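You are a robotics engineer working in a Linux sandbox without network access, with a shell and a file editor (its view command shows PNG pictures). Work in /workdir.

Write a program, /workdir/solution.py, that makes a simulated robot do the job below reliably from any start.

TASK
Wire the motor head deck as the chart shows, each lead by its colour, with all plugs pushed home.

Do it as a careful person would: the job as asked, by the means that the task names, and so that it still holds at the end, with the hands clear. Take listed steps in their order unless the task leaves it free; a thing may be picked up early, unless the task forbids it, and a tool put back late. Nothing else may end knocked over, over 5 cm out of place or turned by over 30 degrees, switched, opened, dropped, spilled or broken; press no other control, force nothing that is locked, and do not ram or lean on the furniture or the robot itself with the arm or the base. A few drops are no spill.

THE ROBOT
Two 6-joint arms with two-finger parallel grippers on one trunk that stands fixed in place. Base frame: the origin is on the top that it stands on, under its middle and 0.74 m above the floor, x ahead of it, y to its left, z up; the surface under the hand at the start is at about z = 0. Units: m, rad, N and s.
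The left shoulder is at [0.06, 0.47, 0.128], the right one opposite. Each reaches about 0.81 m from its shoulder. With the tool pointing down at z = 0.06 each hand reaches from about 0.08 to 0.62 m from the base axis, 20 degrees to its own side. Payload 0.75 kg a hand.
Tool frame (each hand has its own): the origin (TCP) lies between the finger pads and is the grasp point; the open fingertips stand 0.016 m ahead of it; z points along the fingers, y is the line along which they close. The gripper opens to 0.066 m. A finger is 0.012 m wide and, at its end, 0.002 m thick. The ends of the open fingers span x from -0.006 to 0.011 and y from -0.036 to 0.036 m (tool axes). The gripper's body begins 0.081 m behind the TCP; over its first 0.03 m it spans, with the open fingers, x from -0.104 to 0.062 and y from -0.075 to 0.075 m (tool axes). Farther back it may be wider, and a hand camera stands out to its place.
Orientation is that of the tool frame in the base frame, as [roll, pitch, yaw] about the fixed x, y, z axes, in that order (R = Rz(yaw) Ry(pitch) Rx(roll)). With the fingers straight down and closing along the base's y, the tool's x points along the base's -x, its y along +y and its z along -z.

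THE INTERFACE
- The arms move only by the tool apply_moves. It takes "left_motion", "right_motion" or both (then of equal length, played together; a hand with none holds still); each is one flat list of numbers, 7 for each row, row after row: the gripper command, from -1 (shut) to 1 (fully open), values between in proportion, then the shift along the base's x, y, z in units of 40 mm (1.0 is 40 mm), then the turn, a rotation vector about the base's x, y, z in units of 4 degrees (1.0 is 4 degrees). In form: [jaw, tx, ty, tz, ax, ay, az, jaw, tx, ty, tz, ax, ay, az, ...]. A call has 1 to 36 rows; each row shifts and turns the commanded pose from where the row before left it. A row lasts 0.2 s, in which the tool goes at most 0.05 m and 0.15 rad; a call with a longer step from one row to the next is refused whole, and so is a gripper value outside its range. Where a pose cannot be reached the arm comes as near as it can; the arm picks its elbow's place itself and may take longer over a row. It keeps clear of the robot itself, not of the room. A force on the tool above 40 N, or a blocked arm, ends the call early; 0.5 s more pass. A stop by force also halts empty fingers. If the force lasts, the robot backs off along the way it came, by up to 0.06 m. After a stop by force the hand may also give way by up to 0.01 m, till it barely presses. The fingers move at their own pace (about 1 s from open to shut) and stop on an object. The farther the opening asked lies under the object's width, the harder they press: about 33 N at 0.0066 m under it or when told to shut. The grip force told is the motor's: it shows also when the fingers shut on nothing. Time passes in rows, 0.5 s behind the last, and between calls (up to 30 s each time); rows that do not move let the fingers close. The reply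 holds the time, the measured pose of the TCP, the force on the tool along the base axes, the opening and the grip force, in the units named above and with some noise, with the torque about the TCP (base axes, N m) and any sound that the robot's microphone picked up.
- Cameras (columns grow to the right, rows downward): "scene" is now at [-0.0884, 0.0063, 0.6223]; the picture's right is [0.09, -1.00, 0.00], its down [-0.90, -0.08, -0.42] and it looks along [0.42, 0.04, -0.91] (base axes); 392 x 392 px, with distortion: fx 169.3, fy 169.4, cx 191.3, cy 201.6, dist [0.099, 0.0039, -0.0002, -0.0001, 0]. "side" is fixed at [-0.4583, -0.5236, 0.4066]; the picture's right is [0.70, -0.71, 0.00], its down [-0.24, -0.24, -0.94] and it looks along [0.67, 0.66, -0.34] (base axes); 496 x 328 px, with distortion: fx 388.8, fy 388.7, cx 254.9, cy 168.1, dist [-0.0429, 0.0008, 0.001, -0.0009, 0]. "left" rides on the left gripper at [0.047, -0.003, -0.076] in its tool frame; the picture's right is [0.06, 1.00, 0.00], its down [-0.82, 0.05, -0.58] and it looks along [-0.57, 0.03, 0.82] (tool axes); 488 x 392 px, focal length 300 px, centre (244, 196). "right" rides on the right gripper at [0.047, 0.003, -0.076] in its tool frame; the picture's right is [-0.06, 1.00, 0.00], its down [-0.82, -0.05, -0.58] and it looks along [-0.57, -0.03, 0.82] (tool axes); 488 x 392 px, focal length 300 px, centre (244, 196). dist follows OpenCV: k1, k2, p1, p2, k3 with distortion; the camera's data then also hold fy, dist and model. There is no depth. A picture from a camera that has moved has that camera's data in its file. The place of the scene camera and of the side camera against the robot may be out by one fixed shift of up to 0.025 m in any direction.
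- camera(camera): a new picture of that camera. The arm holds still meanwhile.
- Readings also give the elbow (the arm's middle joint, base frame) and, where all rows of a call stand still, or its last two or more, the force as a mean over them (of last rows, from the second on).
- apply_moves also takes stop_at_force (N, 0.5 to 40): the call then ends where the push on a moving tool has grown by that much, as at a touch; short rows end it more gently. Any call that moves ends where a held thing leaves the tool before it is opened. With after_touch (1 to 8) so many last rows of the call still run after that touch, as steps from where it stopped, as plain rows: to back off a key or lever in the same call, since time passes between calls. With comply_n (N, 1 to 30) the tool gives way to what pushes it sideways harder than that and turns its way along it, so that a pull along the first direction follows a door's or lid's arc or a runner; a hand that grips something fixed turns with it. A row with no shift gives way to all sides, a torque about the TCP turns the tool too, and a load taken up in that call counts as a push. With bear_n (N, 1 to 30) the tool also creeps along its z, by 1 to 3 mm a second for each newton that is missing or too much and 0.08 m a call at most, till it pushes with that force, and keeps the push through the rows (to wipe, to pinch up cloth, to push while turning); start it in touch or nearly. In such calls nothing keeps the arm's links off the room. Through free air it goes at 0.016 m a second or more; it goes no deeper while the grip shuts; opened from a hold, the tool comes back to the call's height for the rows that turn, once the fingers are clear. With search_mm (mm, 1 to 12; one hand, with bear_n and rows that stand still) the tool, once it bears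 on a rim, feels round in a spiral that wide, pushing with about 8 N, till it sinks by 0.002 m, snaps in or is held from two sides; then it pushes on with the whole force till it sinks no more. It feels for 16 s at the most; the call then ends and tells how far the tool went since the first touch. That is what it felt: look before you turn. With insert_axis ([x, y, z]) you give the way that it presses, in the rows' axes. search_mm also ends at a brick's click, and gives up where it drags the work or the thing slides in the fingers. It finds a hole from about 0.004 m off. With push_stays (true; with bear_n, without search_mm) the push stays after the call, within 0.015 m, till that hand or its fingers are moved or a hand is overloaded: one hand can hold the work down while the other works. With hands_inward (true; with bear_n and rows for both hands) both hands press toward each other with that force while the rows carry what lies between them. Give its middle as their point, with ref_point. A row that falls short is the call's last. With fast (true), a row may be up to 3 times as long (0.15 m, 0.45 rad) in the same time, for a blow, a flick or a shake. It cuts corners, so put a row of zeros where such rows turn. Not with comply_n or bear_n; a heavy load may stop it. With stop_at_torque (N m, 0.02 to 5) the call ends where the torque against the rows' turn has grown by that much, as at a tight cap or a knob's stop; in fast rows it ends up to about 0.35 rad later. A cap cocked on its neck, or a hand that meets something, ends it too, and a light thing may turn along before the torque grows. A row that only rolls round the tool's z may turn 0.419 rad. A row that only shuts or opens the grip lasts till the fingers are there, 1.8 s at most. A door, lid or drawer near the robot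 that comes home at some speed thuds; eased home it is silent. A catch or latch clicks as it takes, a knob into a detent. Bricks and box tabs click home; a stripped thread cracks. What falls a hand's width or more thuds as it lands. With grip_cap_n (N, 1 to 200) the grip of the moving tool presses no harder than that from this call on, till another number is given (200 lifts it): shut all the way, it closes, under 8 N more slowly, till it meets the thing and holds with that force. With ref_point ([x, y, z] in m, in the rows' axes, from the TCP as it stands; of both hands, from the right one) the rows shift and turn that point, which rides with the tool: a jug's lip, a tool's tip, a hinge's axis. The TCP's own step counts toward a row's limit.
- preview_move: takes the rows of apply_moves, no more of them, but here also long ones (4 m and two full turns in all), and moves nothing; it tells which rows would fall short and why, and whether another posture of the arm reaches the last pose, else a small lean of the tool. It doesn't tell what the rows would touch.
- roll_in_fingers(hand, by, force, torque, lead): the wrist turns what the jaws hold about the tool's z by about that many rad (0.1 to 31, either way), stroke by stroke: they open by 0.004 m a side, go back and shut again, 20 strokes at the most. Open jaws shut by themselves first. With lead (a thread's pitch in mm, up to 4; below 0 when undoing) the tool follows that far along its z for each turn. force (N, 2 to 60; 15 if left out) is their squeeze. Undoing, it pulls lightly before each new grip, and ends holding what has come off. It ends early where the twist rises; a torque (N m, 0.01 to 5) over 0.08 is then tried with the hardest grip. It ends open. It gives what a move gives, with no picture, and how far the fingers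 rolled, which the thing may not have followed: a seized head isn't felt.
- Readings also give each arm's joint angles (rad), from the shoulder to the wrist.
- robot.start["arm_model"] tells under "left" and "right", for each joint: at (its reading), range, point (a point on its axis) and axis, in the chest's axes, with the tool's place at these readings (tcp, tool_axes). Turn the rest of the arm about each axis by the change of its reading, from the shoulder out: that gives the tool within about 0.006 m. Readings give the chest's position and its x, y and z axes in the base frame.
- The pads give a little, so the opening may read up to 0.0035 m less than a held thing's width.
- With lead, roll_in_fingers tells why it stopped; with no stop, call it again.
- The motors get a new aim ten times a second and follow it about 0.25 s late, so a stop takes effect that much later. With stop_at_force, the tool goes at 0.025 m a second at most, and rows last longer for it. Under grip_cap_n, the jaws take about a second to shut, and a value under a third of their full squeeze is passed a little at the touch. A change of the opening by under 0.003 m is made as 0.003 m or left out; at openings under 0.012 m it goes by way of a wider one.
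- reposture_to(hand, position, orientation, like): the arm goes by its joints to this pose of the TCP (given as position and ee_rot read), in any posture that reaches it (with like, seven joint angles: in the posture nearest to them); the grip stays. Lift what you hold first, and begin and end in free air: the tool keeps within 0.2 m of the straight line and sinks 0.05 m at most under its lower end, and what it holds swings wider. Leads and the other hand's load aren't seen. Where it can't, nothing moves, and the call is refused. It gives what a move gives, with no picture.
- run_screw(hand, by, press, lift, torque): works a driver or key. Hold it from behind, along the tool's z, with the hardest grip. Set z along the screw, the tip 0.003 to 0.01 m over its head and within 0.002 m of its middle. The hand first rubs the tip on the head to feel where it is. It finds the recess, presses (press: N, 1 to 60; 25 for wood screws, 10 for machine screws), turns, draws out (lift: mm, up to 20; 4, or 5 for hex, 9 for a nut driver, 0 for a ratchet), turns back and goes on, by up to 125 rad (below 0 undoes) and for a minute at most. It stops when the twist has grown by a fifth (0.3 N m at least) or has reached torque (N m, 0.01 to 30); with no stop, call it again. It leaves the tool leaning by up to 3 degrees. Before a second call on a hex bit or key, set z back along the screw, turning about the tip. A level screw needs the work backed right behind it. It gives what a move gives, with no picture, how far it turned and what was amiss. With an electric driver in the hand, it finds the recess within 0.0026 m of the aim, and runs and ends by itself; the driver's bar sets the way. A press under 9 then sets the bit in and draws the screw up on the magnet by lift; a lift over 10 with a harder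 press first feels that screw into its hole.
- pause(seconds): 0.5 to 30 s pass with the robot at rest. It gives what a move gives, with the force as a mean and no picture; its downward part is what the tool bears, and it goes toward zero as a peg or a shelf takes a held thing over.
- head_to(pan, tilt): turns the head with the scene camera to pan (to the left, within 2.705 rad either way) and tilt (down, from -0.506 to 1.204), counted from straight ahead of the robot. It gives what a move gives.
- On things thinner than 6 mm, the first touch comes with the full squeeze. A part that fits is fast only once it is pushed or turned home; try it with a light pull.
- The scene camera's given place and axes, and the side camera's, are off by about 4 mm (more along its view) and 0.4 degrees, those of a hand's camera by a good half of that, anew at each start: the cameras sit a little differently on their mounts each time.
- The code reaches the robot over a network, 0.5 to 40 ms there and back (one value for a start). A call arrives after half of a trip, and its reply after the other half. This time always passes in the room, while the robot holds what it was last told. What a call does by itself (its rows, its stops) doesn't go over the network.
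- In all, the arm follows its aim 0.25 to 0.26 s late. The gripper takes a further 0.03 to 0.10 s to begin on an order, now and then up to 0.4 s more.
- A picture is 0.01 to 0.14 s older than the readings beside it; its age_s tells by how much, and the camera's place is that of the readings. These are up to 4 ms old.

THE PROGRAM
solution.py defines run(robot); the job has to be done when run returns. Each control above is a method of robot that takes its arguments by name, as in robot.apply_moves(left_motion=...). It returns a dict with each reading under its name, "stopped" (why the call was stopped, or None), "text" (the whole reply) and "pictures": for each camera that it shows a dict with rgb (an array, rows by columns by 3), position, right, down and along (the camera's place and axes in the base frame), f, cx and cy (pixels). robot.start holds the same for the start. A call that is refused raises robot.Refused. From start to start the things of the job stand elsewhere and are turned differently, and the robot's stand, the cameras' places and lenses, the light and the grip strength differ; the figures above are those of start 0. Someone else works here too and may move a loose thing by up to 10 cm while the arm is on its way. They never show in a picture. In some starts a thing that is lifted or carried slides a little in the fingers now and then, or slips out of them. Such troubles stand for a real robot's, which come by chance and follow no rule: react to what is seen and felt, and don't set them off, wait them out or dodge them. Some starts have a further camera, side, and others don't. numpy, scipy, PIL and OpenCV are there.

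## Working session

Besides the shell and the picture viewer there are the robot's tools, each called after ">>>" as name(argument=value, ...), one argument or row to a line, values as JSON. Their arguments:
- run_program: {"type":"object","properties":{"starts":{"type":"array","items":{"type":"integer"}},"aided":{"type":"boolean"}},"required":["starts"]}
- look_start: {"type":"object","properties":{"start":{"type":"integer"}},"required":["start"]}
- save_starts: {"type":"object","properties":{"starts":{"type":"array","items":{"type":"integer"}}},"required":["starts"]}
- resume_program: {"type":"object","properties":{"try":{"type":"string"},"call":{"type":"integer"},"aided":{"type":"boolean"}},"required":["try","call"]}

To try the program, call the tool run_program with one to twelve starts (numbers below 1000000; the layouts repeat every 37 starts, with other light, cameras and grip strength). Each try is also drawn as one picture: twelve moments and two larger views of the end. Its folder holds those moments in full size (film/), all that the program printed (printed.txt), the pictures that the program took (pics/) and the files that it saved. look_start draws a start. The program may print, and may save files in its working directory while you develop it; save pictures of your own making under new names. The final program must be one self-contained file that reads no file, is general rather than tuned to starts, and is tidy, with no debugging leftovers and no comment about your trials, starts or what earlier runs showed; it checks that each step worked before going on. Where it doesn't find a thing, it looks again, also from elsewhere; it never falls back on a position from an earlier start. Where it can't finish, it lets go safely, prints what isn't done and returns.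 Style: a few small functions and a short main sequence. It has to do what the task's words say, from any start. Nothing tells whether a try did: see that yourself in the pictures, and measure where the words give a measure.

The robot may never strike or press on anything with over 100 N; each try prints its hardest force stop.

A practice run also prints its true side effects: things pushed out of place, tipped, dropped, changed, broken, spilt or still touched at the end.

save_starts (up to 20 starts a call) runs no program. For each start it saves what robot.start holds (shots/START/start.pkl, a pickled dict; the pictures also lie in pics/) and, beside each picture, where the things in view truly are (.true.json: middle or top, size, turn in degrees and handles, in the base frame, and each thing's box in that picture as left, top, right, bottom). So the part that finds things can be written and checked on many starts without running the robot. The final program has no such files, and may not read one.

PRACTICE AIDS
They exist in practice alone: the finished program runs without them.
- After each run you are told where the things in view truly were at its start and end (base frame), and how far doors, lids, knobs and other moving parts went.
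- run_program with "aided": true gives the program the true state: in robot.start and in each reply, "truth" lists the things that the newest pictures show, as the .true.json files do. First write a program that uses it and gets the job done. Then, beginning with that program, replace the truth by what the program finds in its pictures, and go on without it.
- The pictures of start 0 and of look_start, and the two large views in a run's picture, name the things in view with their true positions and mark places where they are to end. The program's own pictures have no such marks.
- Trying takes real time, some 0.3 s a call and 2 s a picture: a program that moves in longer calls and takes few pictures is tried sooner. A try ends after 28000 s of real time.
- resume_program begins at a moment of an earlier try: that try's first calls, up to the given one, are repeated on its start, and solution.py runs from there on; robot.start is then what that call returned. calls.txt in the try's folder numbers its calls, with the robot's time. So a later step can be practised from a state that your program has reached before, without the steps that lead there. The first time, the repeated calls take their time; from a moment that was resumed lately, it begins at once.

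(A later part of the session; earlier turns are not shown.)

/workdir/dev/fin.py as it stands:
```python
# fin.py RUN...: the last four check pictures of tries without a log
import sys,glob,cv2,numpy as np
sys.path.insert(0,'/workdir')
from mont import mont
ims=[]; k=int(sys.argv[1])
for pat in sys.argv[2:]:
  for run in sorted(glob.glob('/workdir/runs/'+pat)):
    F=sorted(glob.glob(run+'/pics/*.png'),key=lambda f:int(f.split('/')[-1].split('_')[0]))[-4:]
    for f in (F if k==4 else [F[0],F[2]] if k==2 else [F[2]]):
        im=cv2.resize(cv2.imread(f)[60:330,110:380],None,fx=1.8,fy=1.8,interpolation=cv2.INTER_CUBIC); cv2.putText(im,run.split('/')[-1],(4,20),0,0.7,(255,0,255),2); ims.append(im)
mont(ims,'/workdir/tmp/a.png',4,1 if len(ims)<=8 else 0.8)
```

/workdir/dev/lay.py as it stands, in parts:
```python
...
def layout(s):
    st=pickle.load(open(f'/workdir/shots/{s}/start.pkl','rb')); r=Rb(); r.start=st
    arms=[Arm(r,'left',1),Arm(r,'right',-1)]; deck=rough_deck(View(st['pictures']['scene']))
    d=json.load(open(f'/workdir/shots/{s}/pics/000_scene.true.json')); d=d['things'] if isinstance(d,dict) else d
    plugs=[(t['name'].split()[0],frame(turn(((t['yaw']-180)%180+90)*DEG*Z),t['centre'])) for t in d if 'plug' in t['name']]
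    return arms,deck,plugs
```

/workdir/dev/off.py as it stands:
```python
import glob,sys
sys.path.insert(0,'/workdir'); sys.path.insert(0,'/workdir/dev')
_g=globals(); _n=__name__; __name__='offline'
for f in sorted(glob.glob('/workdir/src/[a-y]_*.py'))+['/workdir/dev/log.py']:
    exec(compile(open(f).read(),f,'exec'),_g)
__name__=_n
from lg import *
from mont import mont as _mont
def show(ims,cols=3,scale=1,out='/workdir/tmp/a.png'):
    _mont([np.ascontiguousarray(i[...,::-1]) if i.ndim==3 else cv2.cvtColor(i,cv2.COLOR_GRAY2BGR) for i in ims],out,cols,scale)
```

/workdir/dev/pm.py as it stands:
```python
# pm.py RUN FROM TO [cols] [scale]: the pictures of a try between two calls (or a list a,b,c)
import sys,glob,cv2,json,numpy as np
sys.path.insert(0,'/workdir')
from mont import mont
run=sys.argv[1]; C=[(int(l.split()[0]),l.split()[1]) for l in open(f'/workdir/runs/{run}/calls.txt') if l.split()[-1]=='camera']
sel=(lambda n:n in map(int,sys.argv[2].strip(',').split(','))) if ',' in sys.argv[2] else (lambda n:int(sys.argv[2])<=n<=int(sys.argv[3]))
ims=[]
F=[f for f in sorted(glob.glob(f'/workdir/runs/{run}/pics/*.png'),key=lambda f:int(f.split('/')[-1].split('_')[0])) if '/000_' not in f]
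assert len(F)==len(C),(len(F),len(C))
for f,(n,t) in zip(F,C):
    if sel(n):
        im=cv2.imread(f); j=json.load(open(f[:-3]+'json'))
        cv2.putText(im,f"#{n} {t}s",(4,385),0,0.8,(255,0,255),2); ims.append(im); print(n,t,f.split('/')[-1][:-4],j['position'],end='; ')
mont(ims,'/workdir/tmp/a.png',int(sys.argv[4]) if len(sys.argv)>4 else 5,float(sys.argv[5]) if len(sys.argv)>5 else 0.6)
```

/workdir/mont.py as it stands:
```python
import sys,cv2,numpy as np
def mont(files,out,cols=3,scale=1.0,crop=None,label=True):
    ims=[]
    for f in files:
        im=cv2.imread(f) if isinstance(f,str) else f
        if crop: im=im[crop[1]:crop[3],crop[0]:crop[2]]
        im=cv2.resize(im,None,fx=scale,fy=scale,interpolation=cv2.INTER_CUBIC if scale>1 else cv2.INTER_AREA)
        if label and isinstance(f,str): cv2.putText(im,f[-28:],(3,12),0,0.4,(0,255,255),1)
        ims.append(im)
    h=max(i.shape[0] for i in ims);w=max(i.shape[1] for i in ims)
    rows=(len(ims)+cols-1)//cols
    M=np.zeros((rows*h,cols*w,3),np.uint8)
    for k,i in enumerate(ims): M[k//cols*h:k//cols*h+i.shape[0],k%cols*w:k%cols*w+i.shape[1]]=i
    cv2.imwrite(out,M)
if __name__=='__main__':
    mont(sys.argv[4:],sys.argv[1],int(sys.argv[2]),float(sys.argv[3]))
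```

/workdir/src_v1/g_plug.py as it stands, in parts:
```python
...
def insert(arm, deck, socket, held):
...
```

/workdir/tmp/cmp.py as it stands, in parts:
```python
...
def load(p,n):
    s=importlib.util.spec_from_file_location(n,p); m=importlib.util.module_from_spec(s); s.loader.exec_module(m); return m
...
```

View /workdir/tmp/a.png

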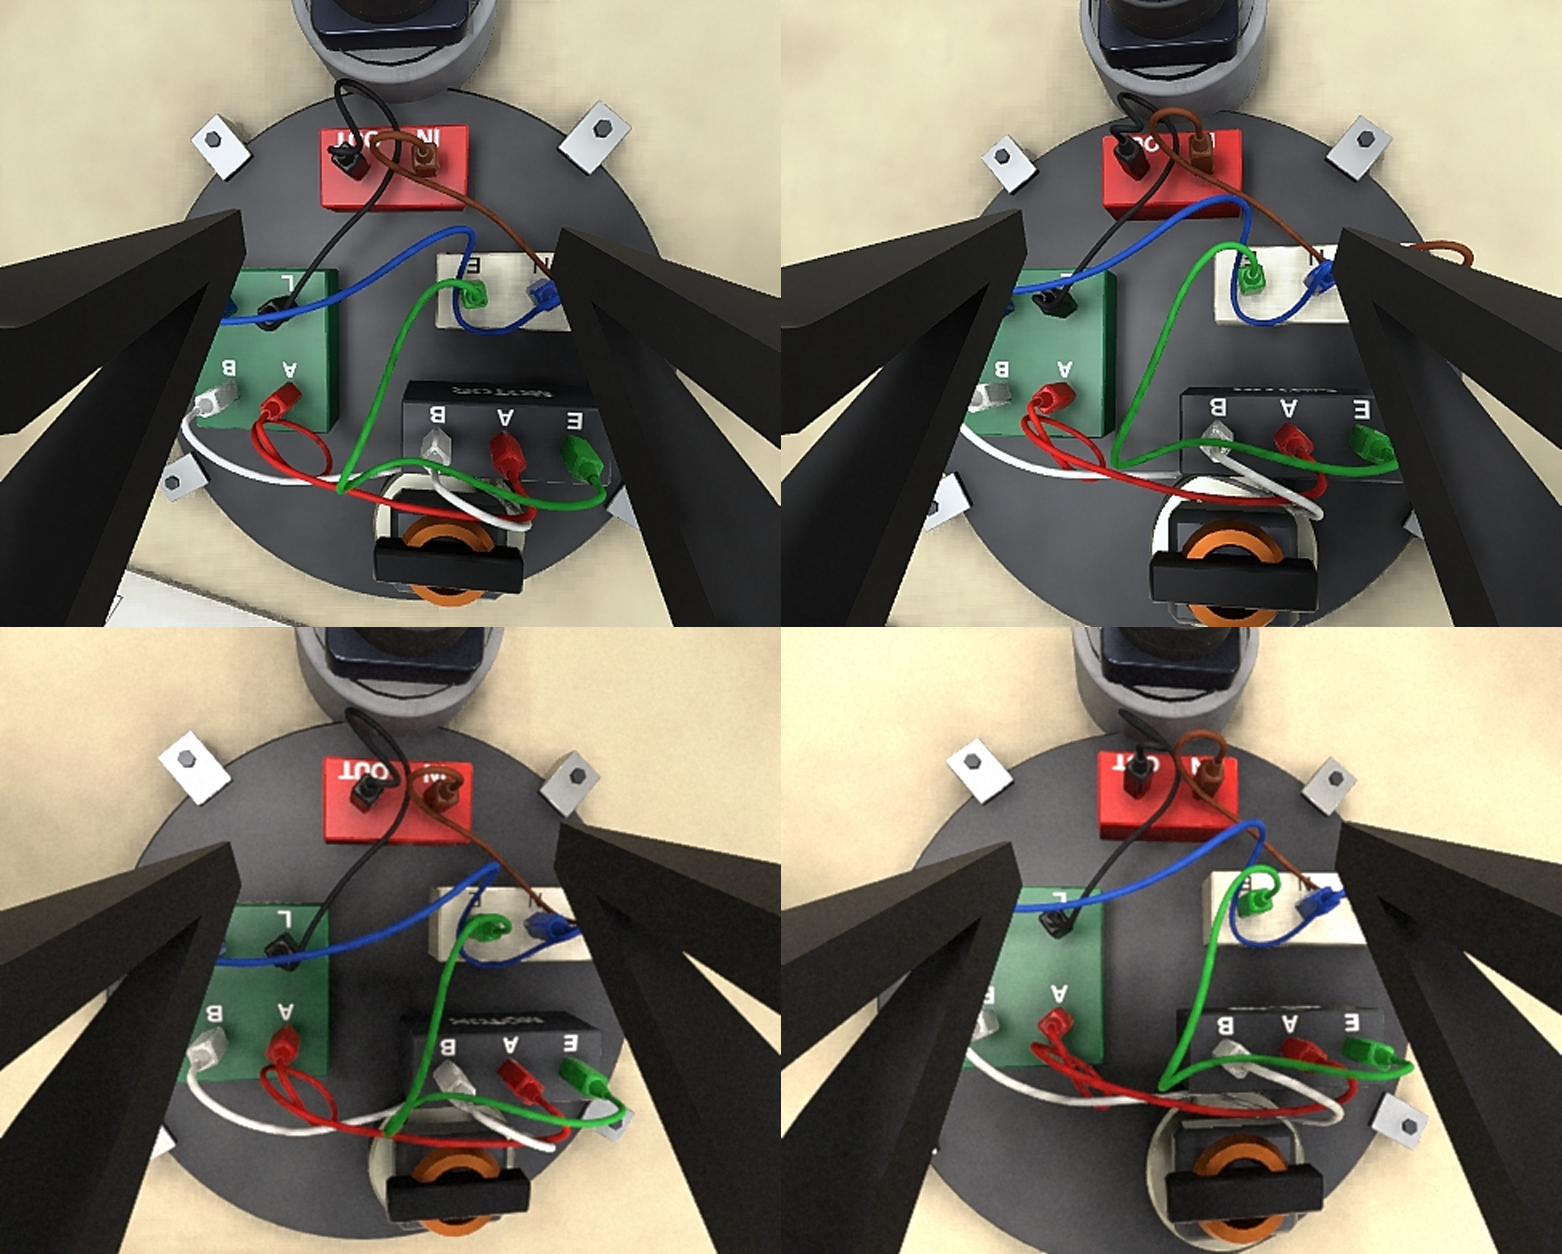

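View /workdir/tmp/b.png

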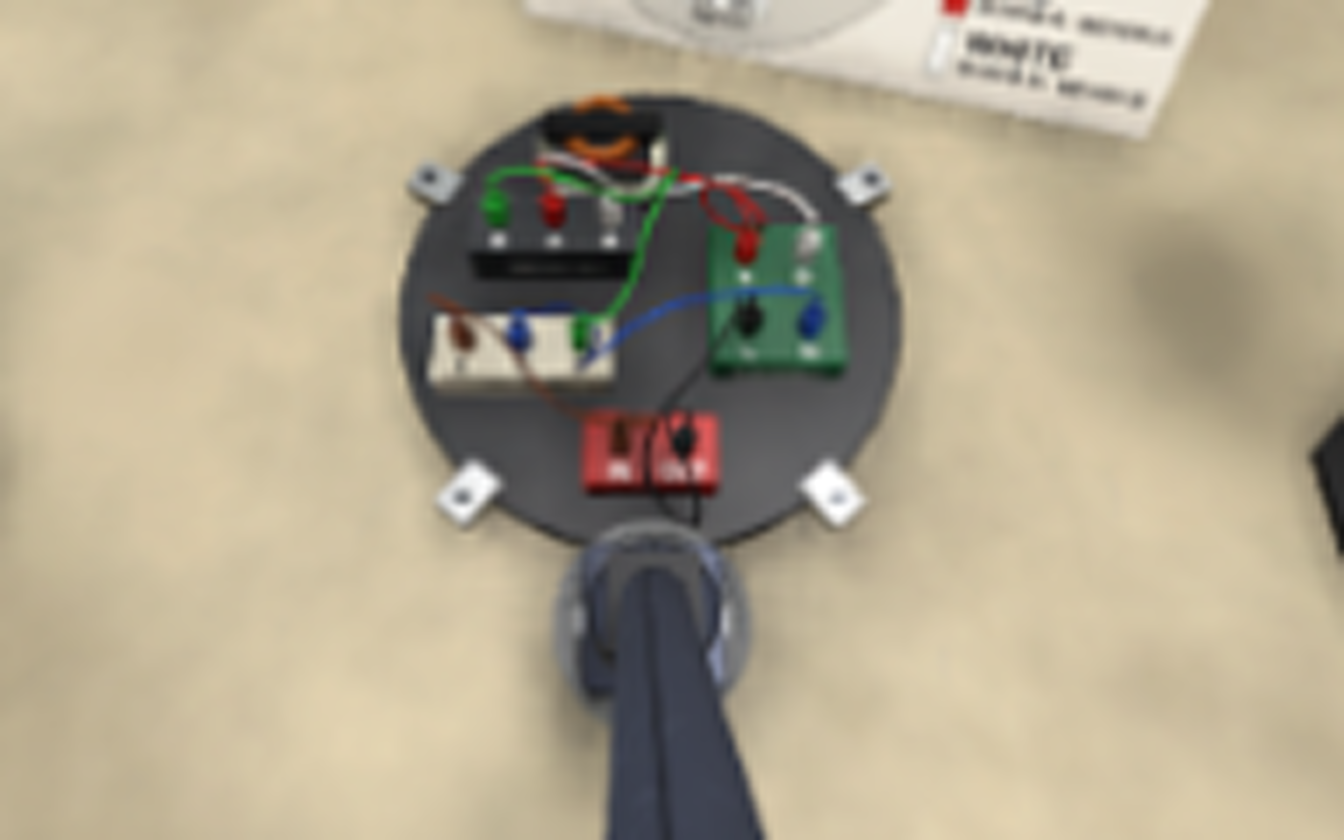

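```bash
cd /workdir; python3 dev/fin.py 2 '047_start3*'; cat dev/lay.py | head -20; python3 dev/lay.py 2>&1 | tail -40
```

```text
from off import *
import json
class Rb: pass
def layout(s):
    st=pickle.load(open(f'/workdir/shots/{s}/start.pkl','rb')); r=Rb(); r.start=st
    arms=[Arm(r,'left',1),Arm(r,'right',-1)]; deck=rough_deck(View(st['pictures']['scene']))
    d=json.load(open(f'/workdir/shots/{s}/pics/000_scene.true.json')); d=d['things'] if isinstance(d,dict) else d
    plugs=[(t['name'].split()[0],frame(turn(((t['yaw']-180)%180+90)*DEG*Z),t['centre'])) for t in d if 'plug' in t['name']]
    return arms,deck,plugs
```

View /workdir/tmp/a.png

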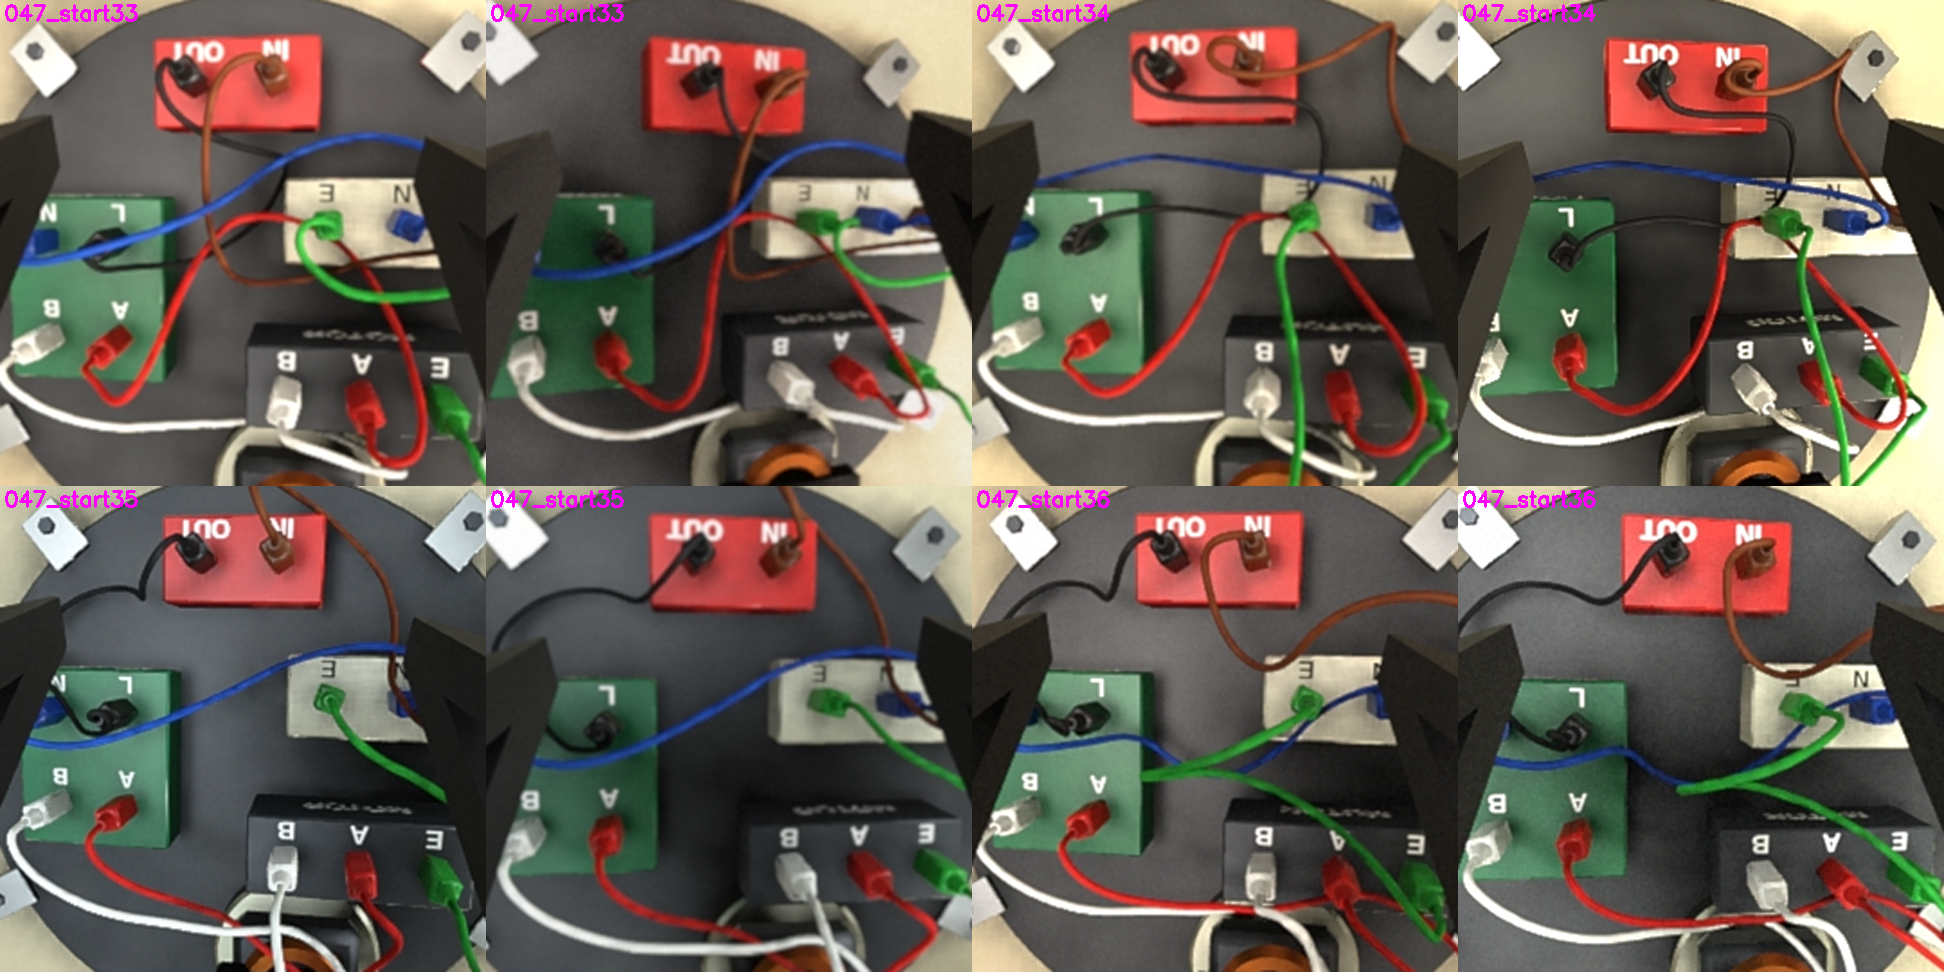

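```bash
cd /workdir; python3 - <<'E'
import glob,cv2,sys,json
sys.path.insert(0,'.')
from mont import mont
for run in ('047_start33','047_start34'):
    C=[(int(l.split()[0]),l.split()[1]) for l in open(f'runs/{run}/calls.txt') if l.split()[-1]=='camera']
    F=[f for f in sorted(glob.glob(f'runs/{run}/pics/*.png'),key=lambda f:int(f.split('/')[-1].split('_')[0])) if '/000_' not in f]
    print(run)
    for f,(n,t) in list(zip(F,C))[-45:]:
        j=json.load(open(f[:-3]+'json')); print(n,t,f.split('/')[-1][:-4],[round(x,2) for x in j['position']],end='; ')
    print()
E
python3 dev/pm.py 047_start34 590 720 6 0.6 >/dev/null; cp tmp/a.png tmp/b.png; python3 dev/pm.py 047_start33 620 780 6 0.6 > /dev/null
```

```text
047_start33
481 665.5 526_left [0.22, 0.31, 0.28]; 485 668.6 530_left [0.18, 0.35, 0.17]; 498 685.7 544_left [0.18, 0.23, 0.15]; 500 686.6 546_left [0.16, 0.23, 0.15]; 508 719.1 554_left [0.12, 0.21, 0.12]; 528 738.7 575_left [0.12, 0.21, 0.1]; 538 750.0 585_left [0.22, 0.31, 0.28]; 540 751.4 587_left [0.24, 0.36, 0.28]; 544 755.6 591_left [0.23, 0.38, 0.18]; 557 772.0 605_left [0.18, 0.23, 0.15]; 559 773.0 607_left [0.16, 0.23, 0.15]; 565 796.2 613_left [0.12, 0.01, 0.14]; 588 817.9 637_left [0.13, 0.01, 0.11]; 597 826.6 646_left [0.21, 0.31, 0.29]; 599 828.9 648_left [0.23, 0.5, 0.28]; 603 830.7 652_left [0.24, 0.49, 0.17]; 616 845.7 665_left [0.28, 0.23, 0.15]; 618 846.6 667_left [0.26, 0.26, 0.15]; 625 865.6 675_left [0.19, 0.2, 0.15]; 633 876.4 683_left [0.19, 0.2, 0.13]; 642 885.7 692_left [0.22, 0.31, 0.28]; 646 888.3 696_left [0.27, 0.33, 0.18]; 658 904.1 709_left [0.28, 0.23, 0.15]; 660 905.0 711_left [0.27, 0.26, 0.15]; 666 924.6 717_left [0.12, 0.17, 0.13]; 679 939.0 730_left [0.13, 0.18, 0.11]; 683 944.6 734_left [0.28, 0.23, 0.15]; 685 945.5 737_left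 [0.27, 0.25, 0.15]; 690 961.8 742_left [0.12, 0.12, 0.14]; 702 969.6 754_left [0.12, 0.12, 0.11]; 706 974.8 758_left [0.28, 0.23, 0.15]; 708 975.7 760_left [0.27, 0.25, 0.15]; 714 995.6 767_left [0.12, 0.17, 0.14]; 732 1014.2 785_left [0.13, 0.17, 0.12]; 736 1019.7 789_left [0.29, 0.23, 0.15]; 738 1020.7 791_left [0.27, 0.25, 0.15]; 743 1036.9 796_left [0.12, 0.12, 0.14]; 752 1048.5 806_left [0.12, 0.12, 0.11]; 756 1053.7 810_left [0.28, 0.23, 0.15]; 758 1054.6 812_left [0.26, 0.25, 0.15]; 764 1075.3 818_left [0.19, 0.22, 0.14]; 780 1097.5 834_left [0.18, 0.13, 0.28]; 782 1098.8 836_left [0.23, 0.13, 0.28]; 785 1104.3 840_right [0.17, 0.03, 0.28]; 787 1105.5 842_right [0.22, 0.01, 0.28]; 
047_start34
442 625.0 486_left [0.1, 0.08, 0.12]; 452 634.4 496_left [0.26, 0.26, 0.29]; 456 636.4 500_left [0.19, 0.27, 0.18]; 470 653.8 515_left [0.26, 0.19, 0.15]; 472 654.8 517_left [0.24, 0.2, 0.15]; 479 675.0 524_left [0.16, 0.13, 0.12]; 487 686.1 533_left [0.16, 0.13, 0.1]; 497 696.3 543_left [0.26, 0.26, 0.28]; 501 700.2 547_left [0.22, 0.29, 0.18]; 514 717.6 561_left [0.26, 0.19, 0.15]; 516 718.6 563_left [0.24, 0.2, 0.15]; 522 738.7 569_left [0.18, -0.04, 0.14]; 529 749.2 576_left [0.18, -0.04, 0.12]; 538 758.6 586_left [0.26, 0.26, 0.29]; 540 760.9 588_left [0.3, 0.44, 0.28]; 544 763.7 592_left [0.32, 0.43, 0.18]; 556 778.3 604_left [0.33, 0.18, 0.15]; 558 779.3 606_left [0.31, 0.21, 0.15]; 565 799.1 614_left [0.23, 0.16, 0.14]; 577 813.4 626_left [0.23, 0.16, 0.12]; 587 824.2 636_left [0.26, 0.26, 0.29]; 591 827.3 640_left [0.32, 0.28, 0.18]; 605 845.0 655_left [0.33, 0.18, 0.15]; 607 846.0 657_left [0.31, 0.2, 0.15]; 613 865.6 663_left [0.18, 0.12, 0.15]; 626 880.5 676_left [0.17, 0.12, 0.13]; 630 887.0 681_left [0.33, 0.18, 0.15]; 632 888.0 683_left [0.31, 0.2, 0.15]; 637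 904.8 688_left [0.17, 0.07, 0.15]; 643 908.6 694_left [0.17, 0.07, 0.12]; 648 914.4 699_left [0.33, 0.18, 0.15]; 650 915.4 701_left [0.31, 0.2, 0.15]; 656 935.4 708_left [0.24, 0.17, 0.15]; 669 950.4 721_left [0.24, 0.17, 0.13]; 673 957.5 725_left [0.33, 0.18, 0.15]; 675 958.5 727_left [0.31, 0.2, 0.15]; 681 978.2 733_left [0.17, 0.12, 0.14]; 689 989.4 742_left [0.17, 0.12, 0.13]; 693 995.9 746_left [0.32, 0.18, 0.15]; 695 996.9 748_left [0.31, 0.2, 0.15]; 700 1013.7 753_left [0.18, 0.07, 0.15]; 717 1034.3 770_left [0.23, 0.08, 0.29]; 719 1035.6 772_left [0.28, 0.09, 0.29]; 722 1041.2 776_right [0.22, 0.0, 0.29]; 724 1042.5 778_right [0.27, -0.02, 0.28]; 
```

View /workdir/tmp/a.png

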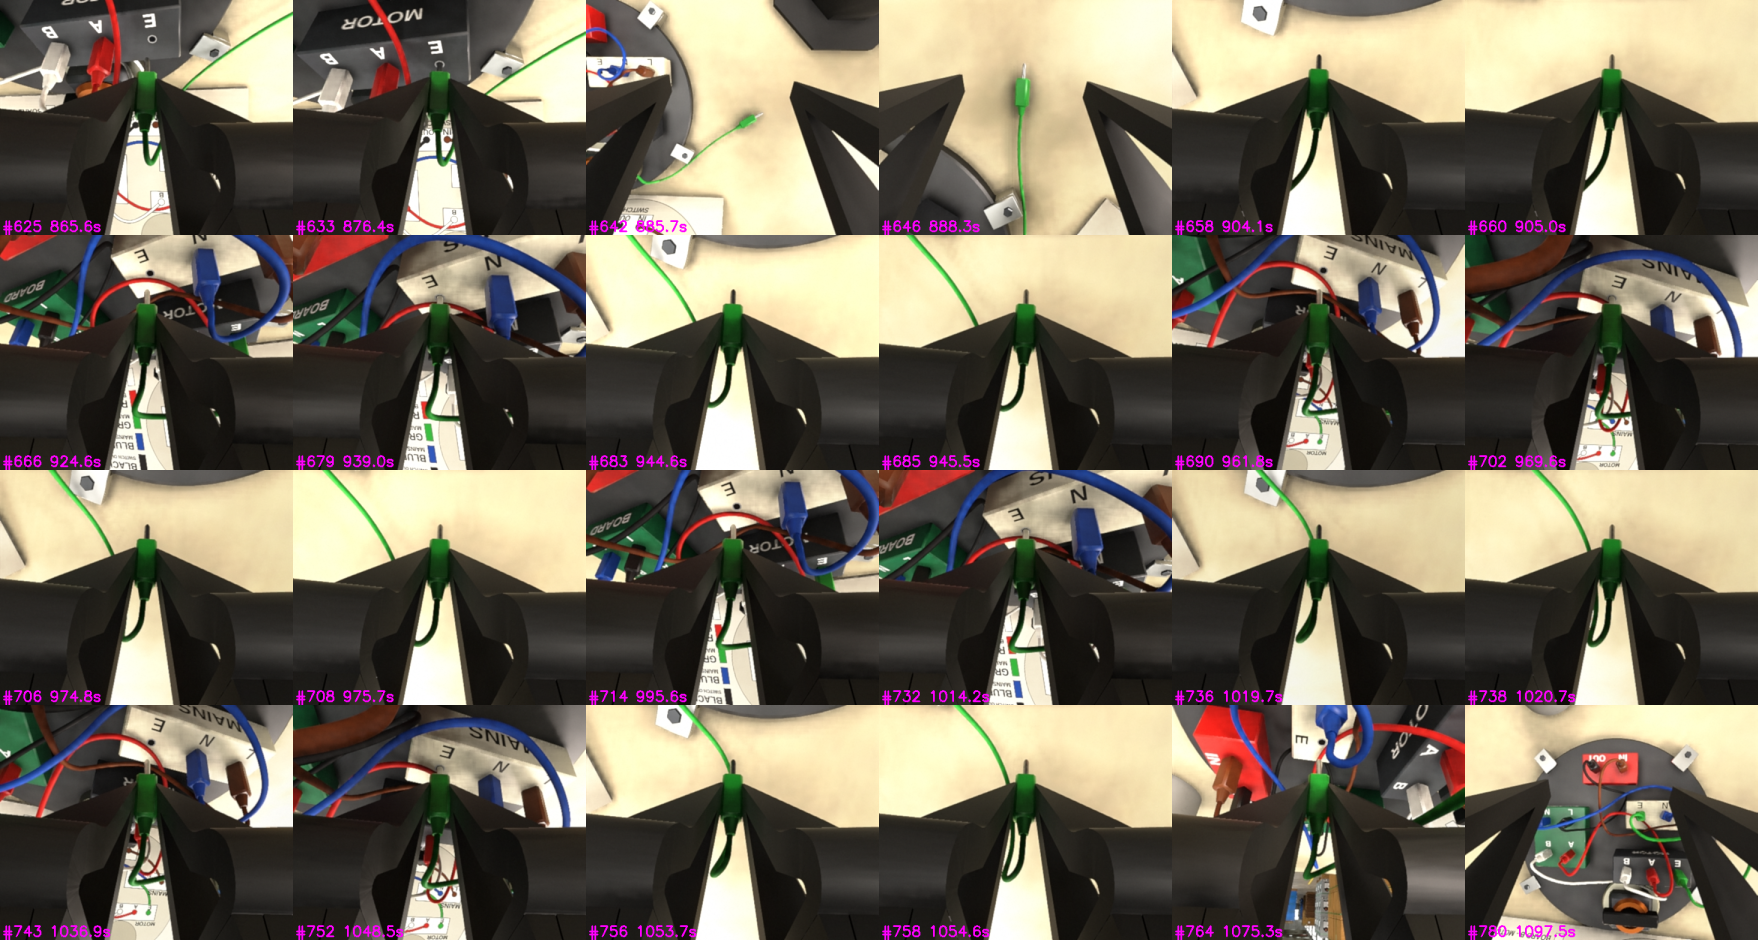

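View /workdir/tmp/b.png

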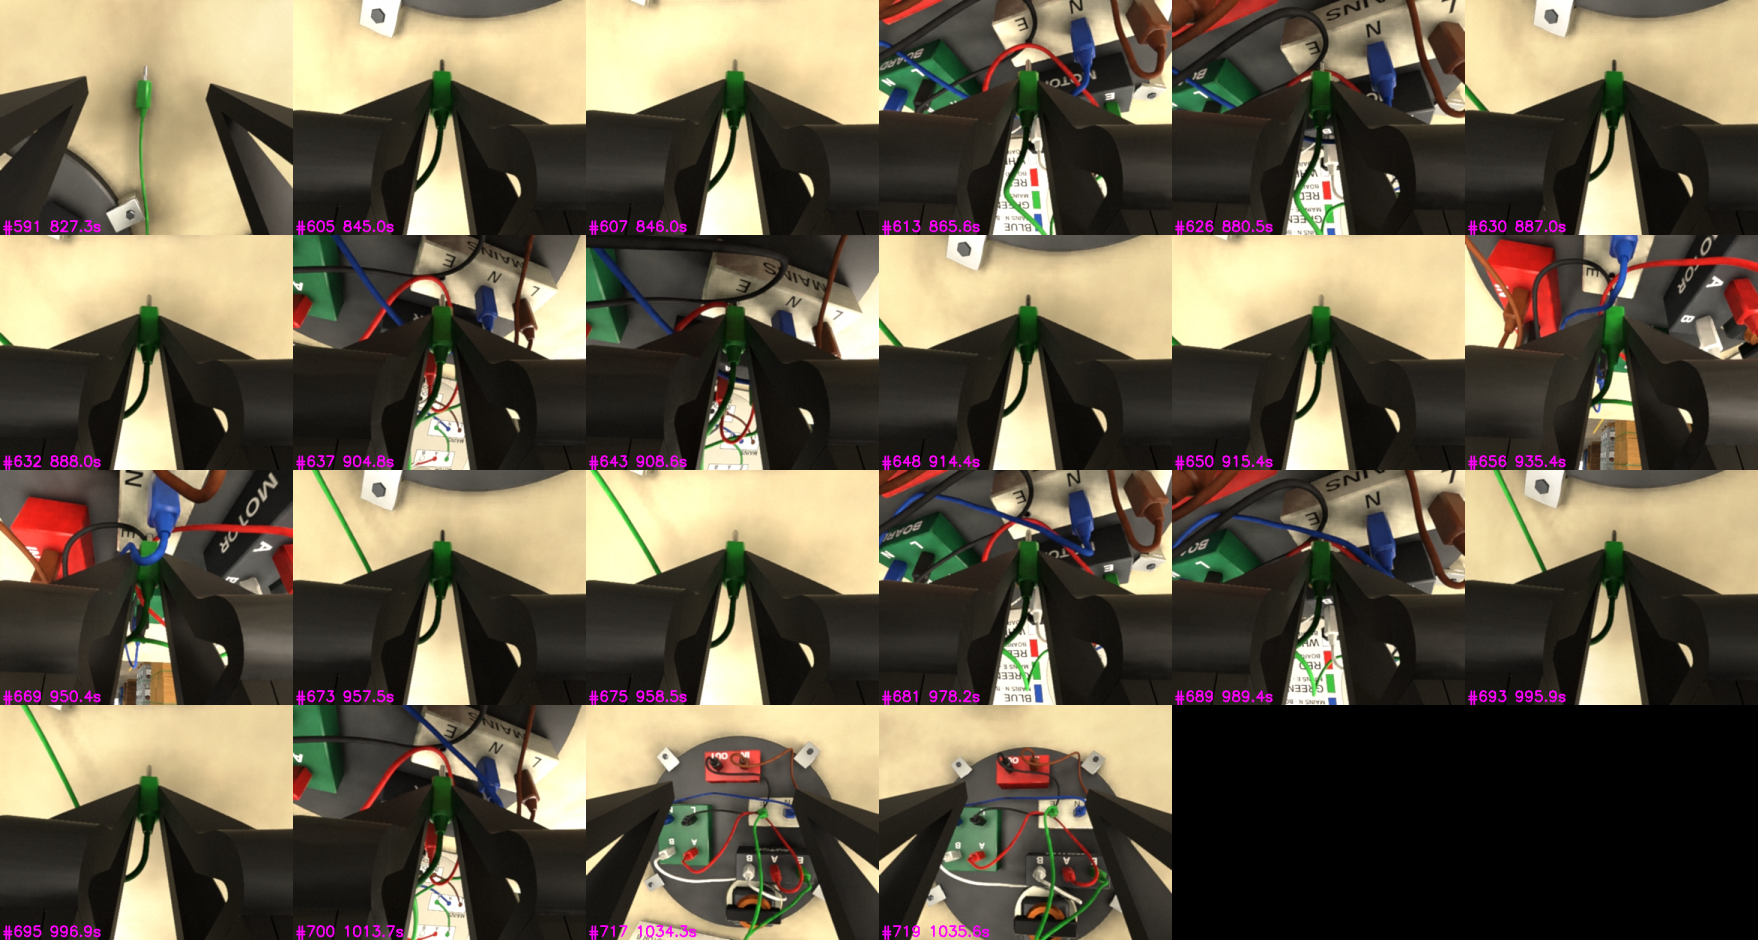

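```bash
cd /workdir; ls -l --time-style=full-iso runs/047_start*/film.png | awk '{print $7,$9}'; cd dev; cat > t108.py <<'E'
from lay import *
import os
L={}
for s in sorted(map(int,os.listdir('/workdir/shots'))):
    try:
        arms,deck,_=layout(s); L[s%37]=deck[:2,3].round(2).tolist()
    except Exception as e: print(s,e)
print(L)
for run in sorted(glob.glob('/workdir/runs/0[34]*')):
    s=int(run.split('start')[1])
    if s%37 in L and L[s%37][0]<0.215: print(run.split('/')[-1],s%37,L[s%37],len(glob.glob(run+'/pics/*.png')))
E
python3 t108.py; cat mkresume.py; cat log.py
```

```text
00:00:00.000000000 runs/047_start200/film.png
00:00:00.000000000 runs/047_start33/film.png
00:00:00.000000000 runs/047_start34/film.png
00:00:00.000000000 runs/047_start35/film.png
00:00:00.000000000 runs/047_start36/film.png
{0: [0.24, 0.05], 1: [0.35, 0.09], 2: [0.34, 0.01], 3: [0.28, -0.06], 4: [0.19, -0.05], 5: [0.34, 0.0], 6: [0.33, -0.0], 7: [0.34, -0.01], 8: [0.35, 0.0], 9: [0.26, 0.0], 10: [0.28, -0.05], 11: [0.34, 0.1], 12: [0.29, -0.07], 13: [0.3, -0.04], 14: [0.29, 0.03], 15: [0.18, -0.02], 16: [0.34, 0.11], 17: [0.28, 0.05], 18: [0.28, -0.06], 19: [0.35, -0.01], 20: [0.29, 0.04], 21: [0.24, 0.0], 22: [0.33, -0.01], 23: [0.34, 0.01]}
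030_start15 15 [0.18, -0.02] 121
030_start4 4 [0.19, -0.05] 124
047_start200 15 [0.18, -0.02] 133
# mkresume.py run:call ... -> dev/state.py with the calibration, filled sockets and the next 'over' for each; restore picks by the arm's position
from off import *
cases=[]
for a in sys.argv[1:]:
    run,n=a.split(':'); n=int(n); L=load(run); c=[l for l in L if 'deck' in l][0]; deck=Deck(c['deck'])
    chart=None
    for i,l in enumerate(L):
        if l.get('tag')=='chart' and not l.get('end'):
            v=View(pic(L[i-1])); v.pose=l['view']; chart=see_chart(v,deck)[0]
    filled={}; k=0; over=None
    for i,l in enumerate(L):
        k+='call' in l
        if 'call' in l and k==n: at=l['reply']['left_position']+l['reply']['right_position']
        if k<=n and l.get('tag')=='home': filled[l['socket']]=l['tool'].round(4).tolist()
        if k>=n and l.get('tag')=='over' and over is None: over=dict(socket=l['socket'],colour=l['colour'],held=l['held'].round(5).tolist(),hand=L[i-1]['args']['camera'],heading=float(heading_of(l['tool'])))
    cases.append(dict(at=list(at),errors=[e.tolist() for e in c['errors']],deck=c['deck'].tolist(),chart=chart.tolist(),filled=filled,over=over)); print(run,list(filled),over and over['socket'])
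open('/workdir/dev/state.py','w').write(f'''
CASES={cases}
def restore(robot):
    robot.start=dict(robot.start); P={{}}
    for h in ('left','right'):
        r=robot.camera(camera=h); P.update(r['pictures']); robot.start.update(r)
    robot.start['pictures']=P
    c=min(CASES,key=lambda c:np.linalg.norm(np.r_[robot.start['left_position'],robot.start['right_position']]-c['at']))
    arms=[Arm(robot,'left',1),Arm(robot,'right',-1)]
    for a,e in zip(arms,c['errors']):
        a.errors=np.array(e); a.command=a.lead(a.q); a.retrim()
        if a.width<0.015: a.opening=0
    deck=Deck(np.array(c['deck'])); deck.chart=np.array(c['chart']); deck.filled={{k:np.array(v) for k,v in c['filled'].items()}}
    keep(deck=deck.pose,errors=[a.errors for a in arms])
    return arms,deck,c['over']
WIRING={{'brown':('MAINS L','SWITCH IN'),'black':('SWITCH OUT','BOARD L'),'blue':('MAINS N','BOARD N'),'green':('MAINS E','MOTOR E'),'red':('BOARD A','MOTOR A'),'white':('BOARD B','MOTOR B')}}
''')


# ---- development only
import pickle, traceback, time
np.set_printoptions(precision=2, suppress=True, linewidth=200)
LOG = []
CLOCK = [0]
NOTES = open("notes.txt", "w") if __name__ != "offline" else __import__("sys").stdout
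def note(*a):
    print("%6.1f #%d" % (CLOCK[0], sum(1 for l in LOG if 'call' in l)), *a, file=NOTES, flush=True)
def keep(**k):
    LOG.append(k)
class Logged:
    def __init__(s, robot):
        s.robot, s.start, s.Refused, s.truth = robot, robot.start, robot.Refused, robot.start.get("truth")
    def __getattr__(s, name):
        def call(**k):
            r = getattr(s.robot, name)(**k)
            CLOCK[0] = r.get("t", CLOCK[0])
            if "truth" in r: s.truth = r["truth"]
            q = {a: b for a, b in r.items() if a != "pictures"}
            q["pictures"] = {c: {a: (cv2.imencode(".png", b)[1] if a == "rgb" else b) for a, b in p.items()} for c, p in (r.get("pictures") or {}).items()}
            LOG.append(dict(call=name, args=k, reply=q))
            if name == "apply_moves" and (r["stopped"] or "out of reach" in r["text"] or "heard" in r):
                note("   !", (r["stopped"] or "")[:110], [(a, b) for a, b in r.items() if "reach" in a or a == "heard"])
            return r
        return call
def logged(main):
    def run(robot):
        t = time.time()
        try:
            main(Logged(robot))
        except Exception:
            traceback.print_exc(file=__import__("sys").stdout)
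        print("wall %.0f cpu %.0f" % (time.time() - t, time.process_time()))
        pickle.dump(LOG, open("log.pkl", "wb"))
    return run
def keep_view(arm, tag, **k):
    v = arm.look(); keep(view=v.pose, tag=tag, tool=arm.tool(), **k); return v
def true_plug(arm, colour):
    P=[t for t in (arm.robot.truth or []) if t['name']==colour+' bullet plug']
    if not P: return None
    t=min(P,key=lambda t:np.linalg.norm(t['centre']-arm.tool()[:3,3]))
    return (np.array(t['centre'])/MM).round(), t.get('yaw'), t.get('tilt')
def true_held(arm, held):
    t=true_plug(arm, arm.colour)
    if t is None or t[1] is None: return None
    return "true slant %.0f dz %.1f"%(t[2]-np.arcsin(arm.tool()[2,0])/DEG, carry(arm.tool()@held,-0.0235*X)[2]/MM-t[0][2])
def keep_scene(arm, tag):
    if SCENES:
        arm.robot.camera(camera="side" if "side" in arm.robot.start["pictures"] else "scene"); keep(tag=tag, view=np.eye(4), colour=arm.colour)
SCENES = False
def last_look(arms, deck):
    arm = arms[int(deck.chart[1, 3] < -0.05)]; middle = deck.chart[:3, 3]; make_way(arms, arm)
    arm.move(looking_pose(arm, np.array([deck.middle[0] - 0.03, middle[1], 0.32]), middle + [0, 0, -0.05], np.pi))
    view = arm.look(); keep(view=view.pose, tool=view.tool, tag="chart", end=True)
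    print("chart moved", ((see_chart(view, deck)[0] - deck.chart)[:3, 3] / MM).round())
```

```bash
cd /workdir; python3 - <<'E'
import glob,cv2,sys,json
sys.path.insert(0,'.')
from mont import mont
ims=[]
for run in ('030_start4','030_start15'):
    F=sorted(glob.glob(f'runs/{run}/pics/*.png'),key=lambda f:int(f.split('/')[-1].split('_')[0]))[-5:]
    ims+=[cv2.imread(f) for f in F[:4]]
mont(ims,'tmp/b.png',4,0.9)
E
python3 dev/pm.py 047_start200 55 200 6 0.62
```

```text
55 76.4 066_right [0.2812, -0.1945, 0.2811]; 57 78.7 069_right [0.0701, -0.1584, 0.2848]; 59 80.4 071_right [0.089, -0.2834, 0.2835]; 61 82.3 073_right [0.2409, -0.3304, 0.2818]; 63 84.0 076_right [0.2463, -0.4582, 0.2826]; 65 85.8 078_right [0.2691, -0.3601, 0.2816]; 67 98.6 081_right [0.1614, -0.2136, 0.2839]; 71 100.6 085_right [0.1407, -0.1811, 0.1767]; 83 118.8 100_right [0.1151, -0.1174, 0.1451]; 85 119.8 102_right [0.1225, -0.1435, 0.1469]; 92 138.8 111_right [0.21, -0.1298, 0.1237]; 105 153.5 126_right [0.2107, -0.1298, 0.104]; 114 164.6 136_right [0.1597, -0.2156, 0.2851]; 118 168.0 140_right [0.0846, -0.1602, 0.1766]; 132 186.5 156_right [0.1143, -0.1172, 0.1463]; 134 187.5 158_right [0.1218, -0.1423, 0.1471]; 140 207.5 166_right [0.0968, -0.1016, 0.1367]; 147 217.8 174_right [0.0964, -0.1028, 0.118]; 151 224.4 178_right [0.1121, -0.118, 0.149]; 153 225.4 180_right [0.1219, -0.1438, 0.1457]; 158 243.5 186_right [0.1468, -0.0774, 0.1386]; 165 248.0 194_right [0.1483, -0.0777, 0.1158]; 174 259.1 204_right [0.1571, -0.214, 0.2843]; 178 261.3 208_right [0.067, -0.2981, 0.1775]; 193 278.2 224_right [0.2228, -0.1367, 0.1455]; 195 279.2 226_right [0.2531, -0.1468, 0.1482]; 
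```

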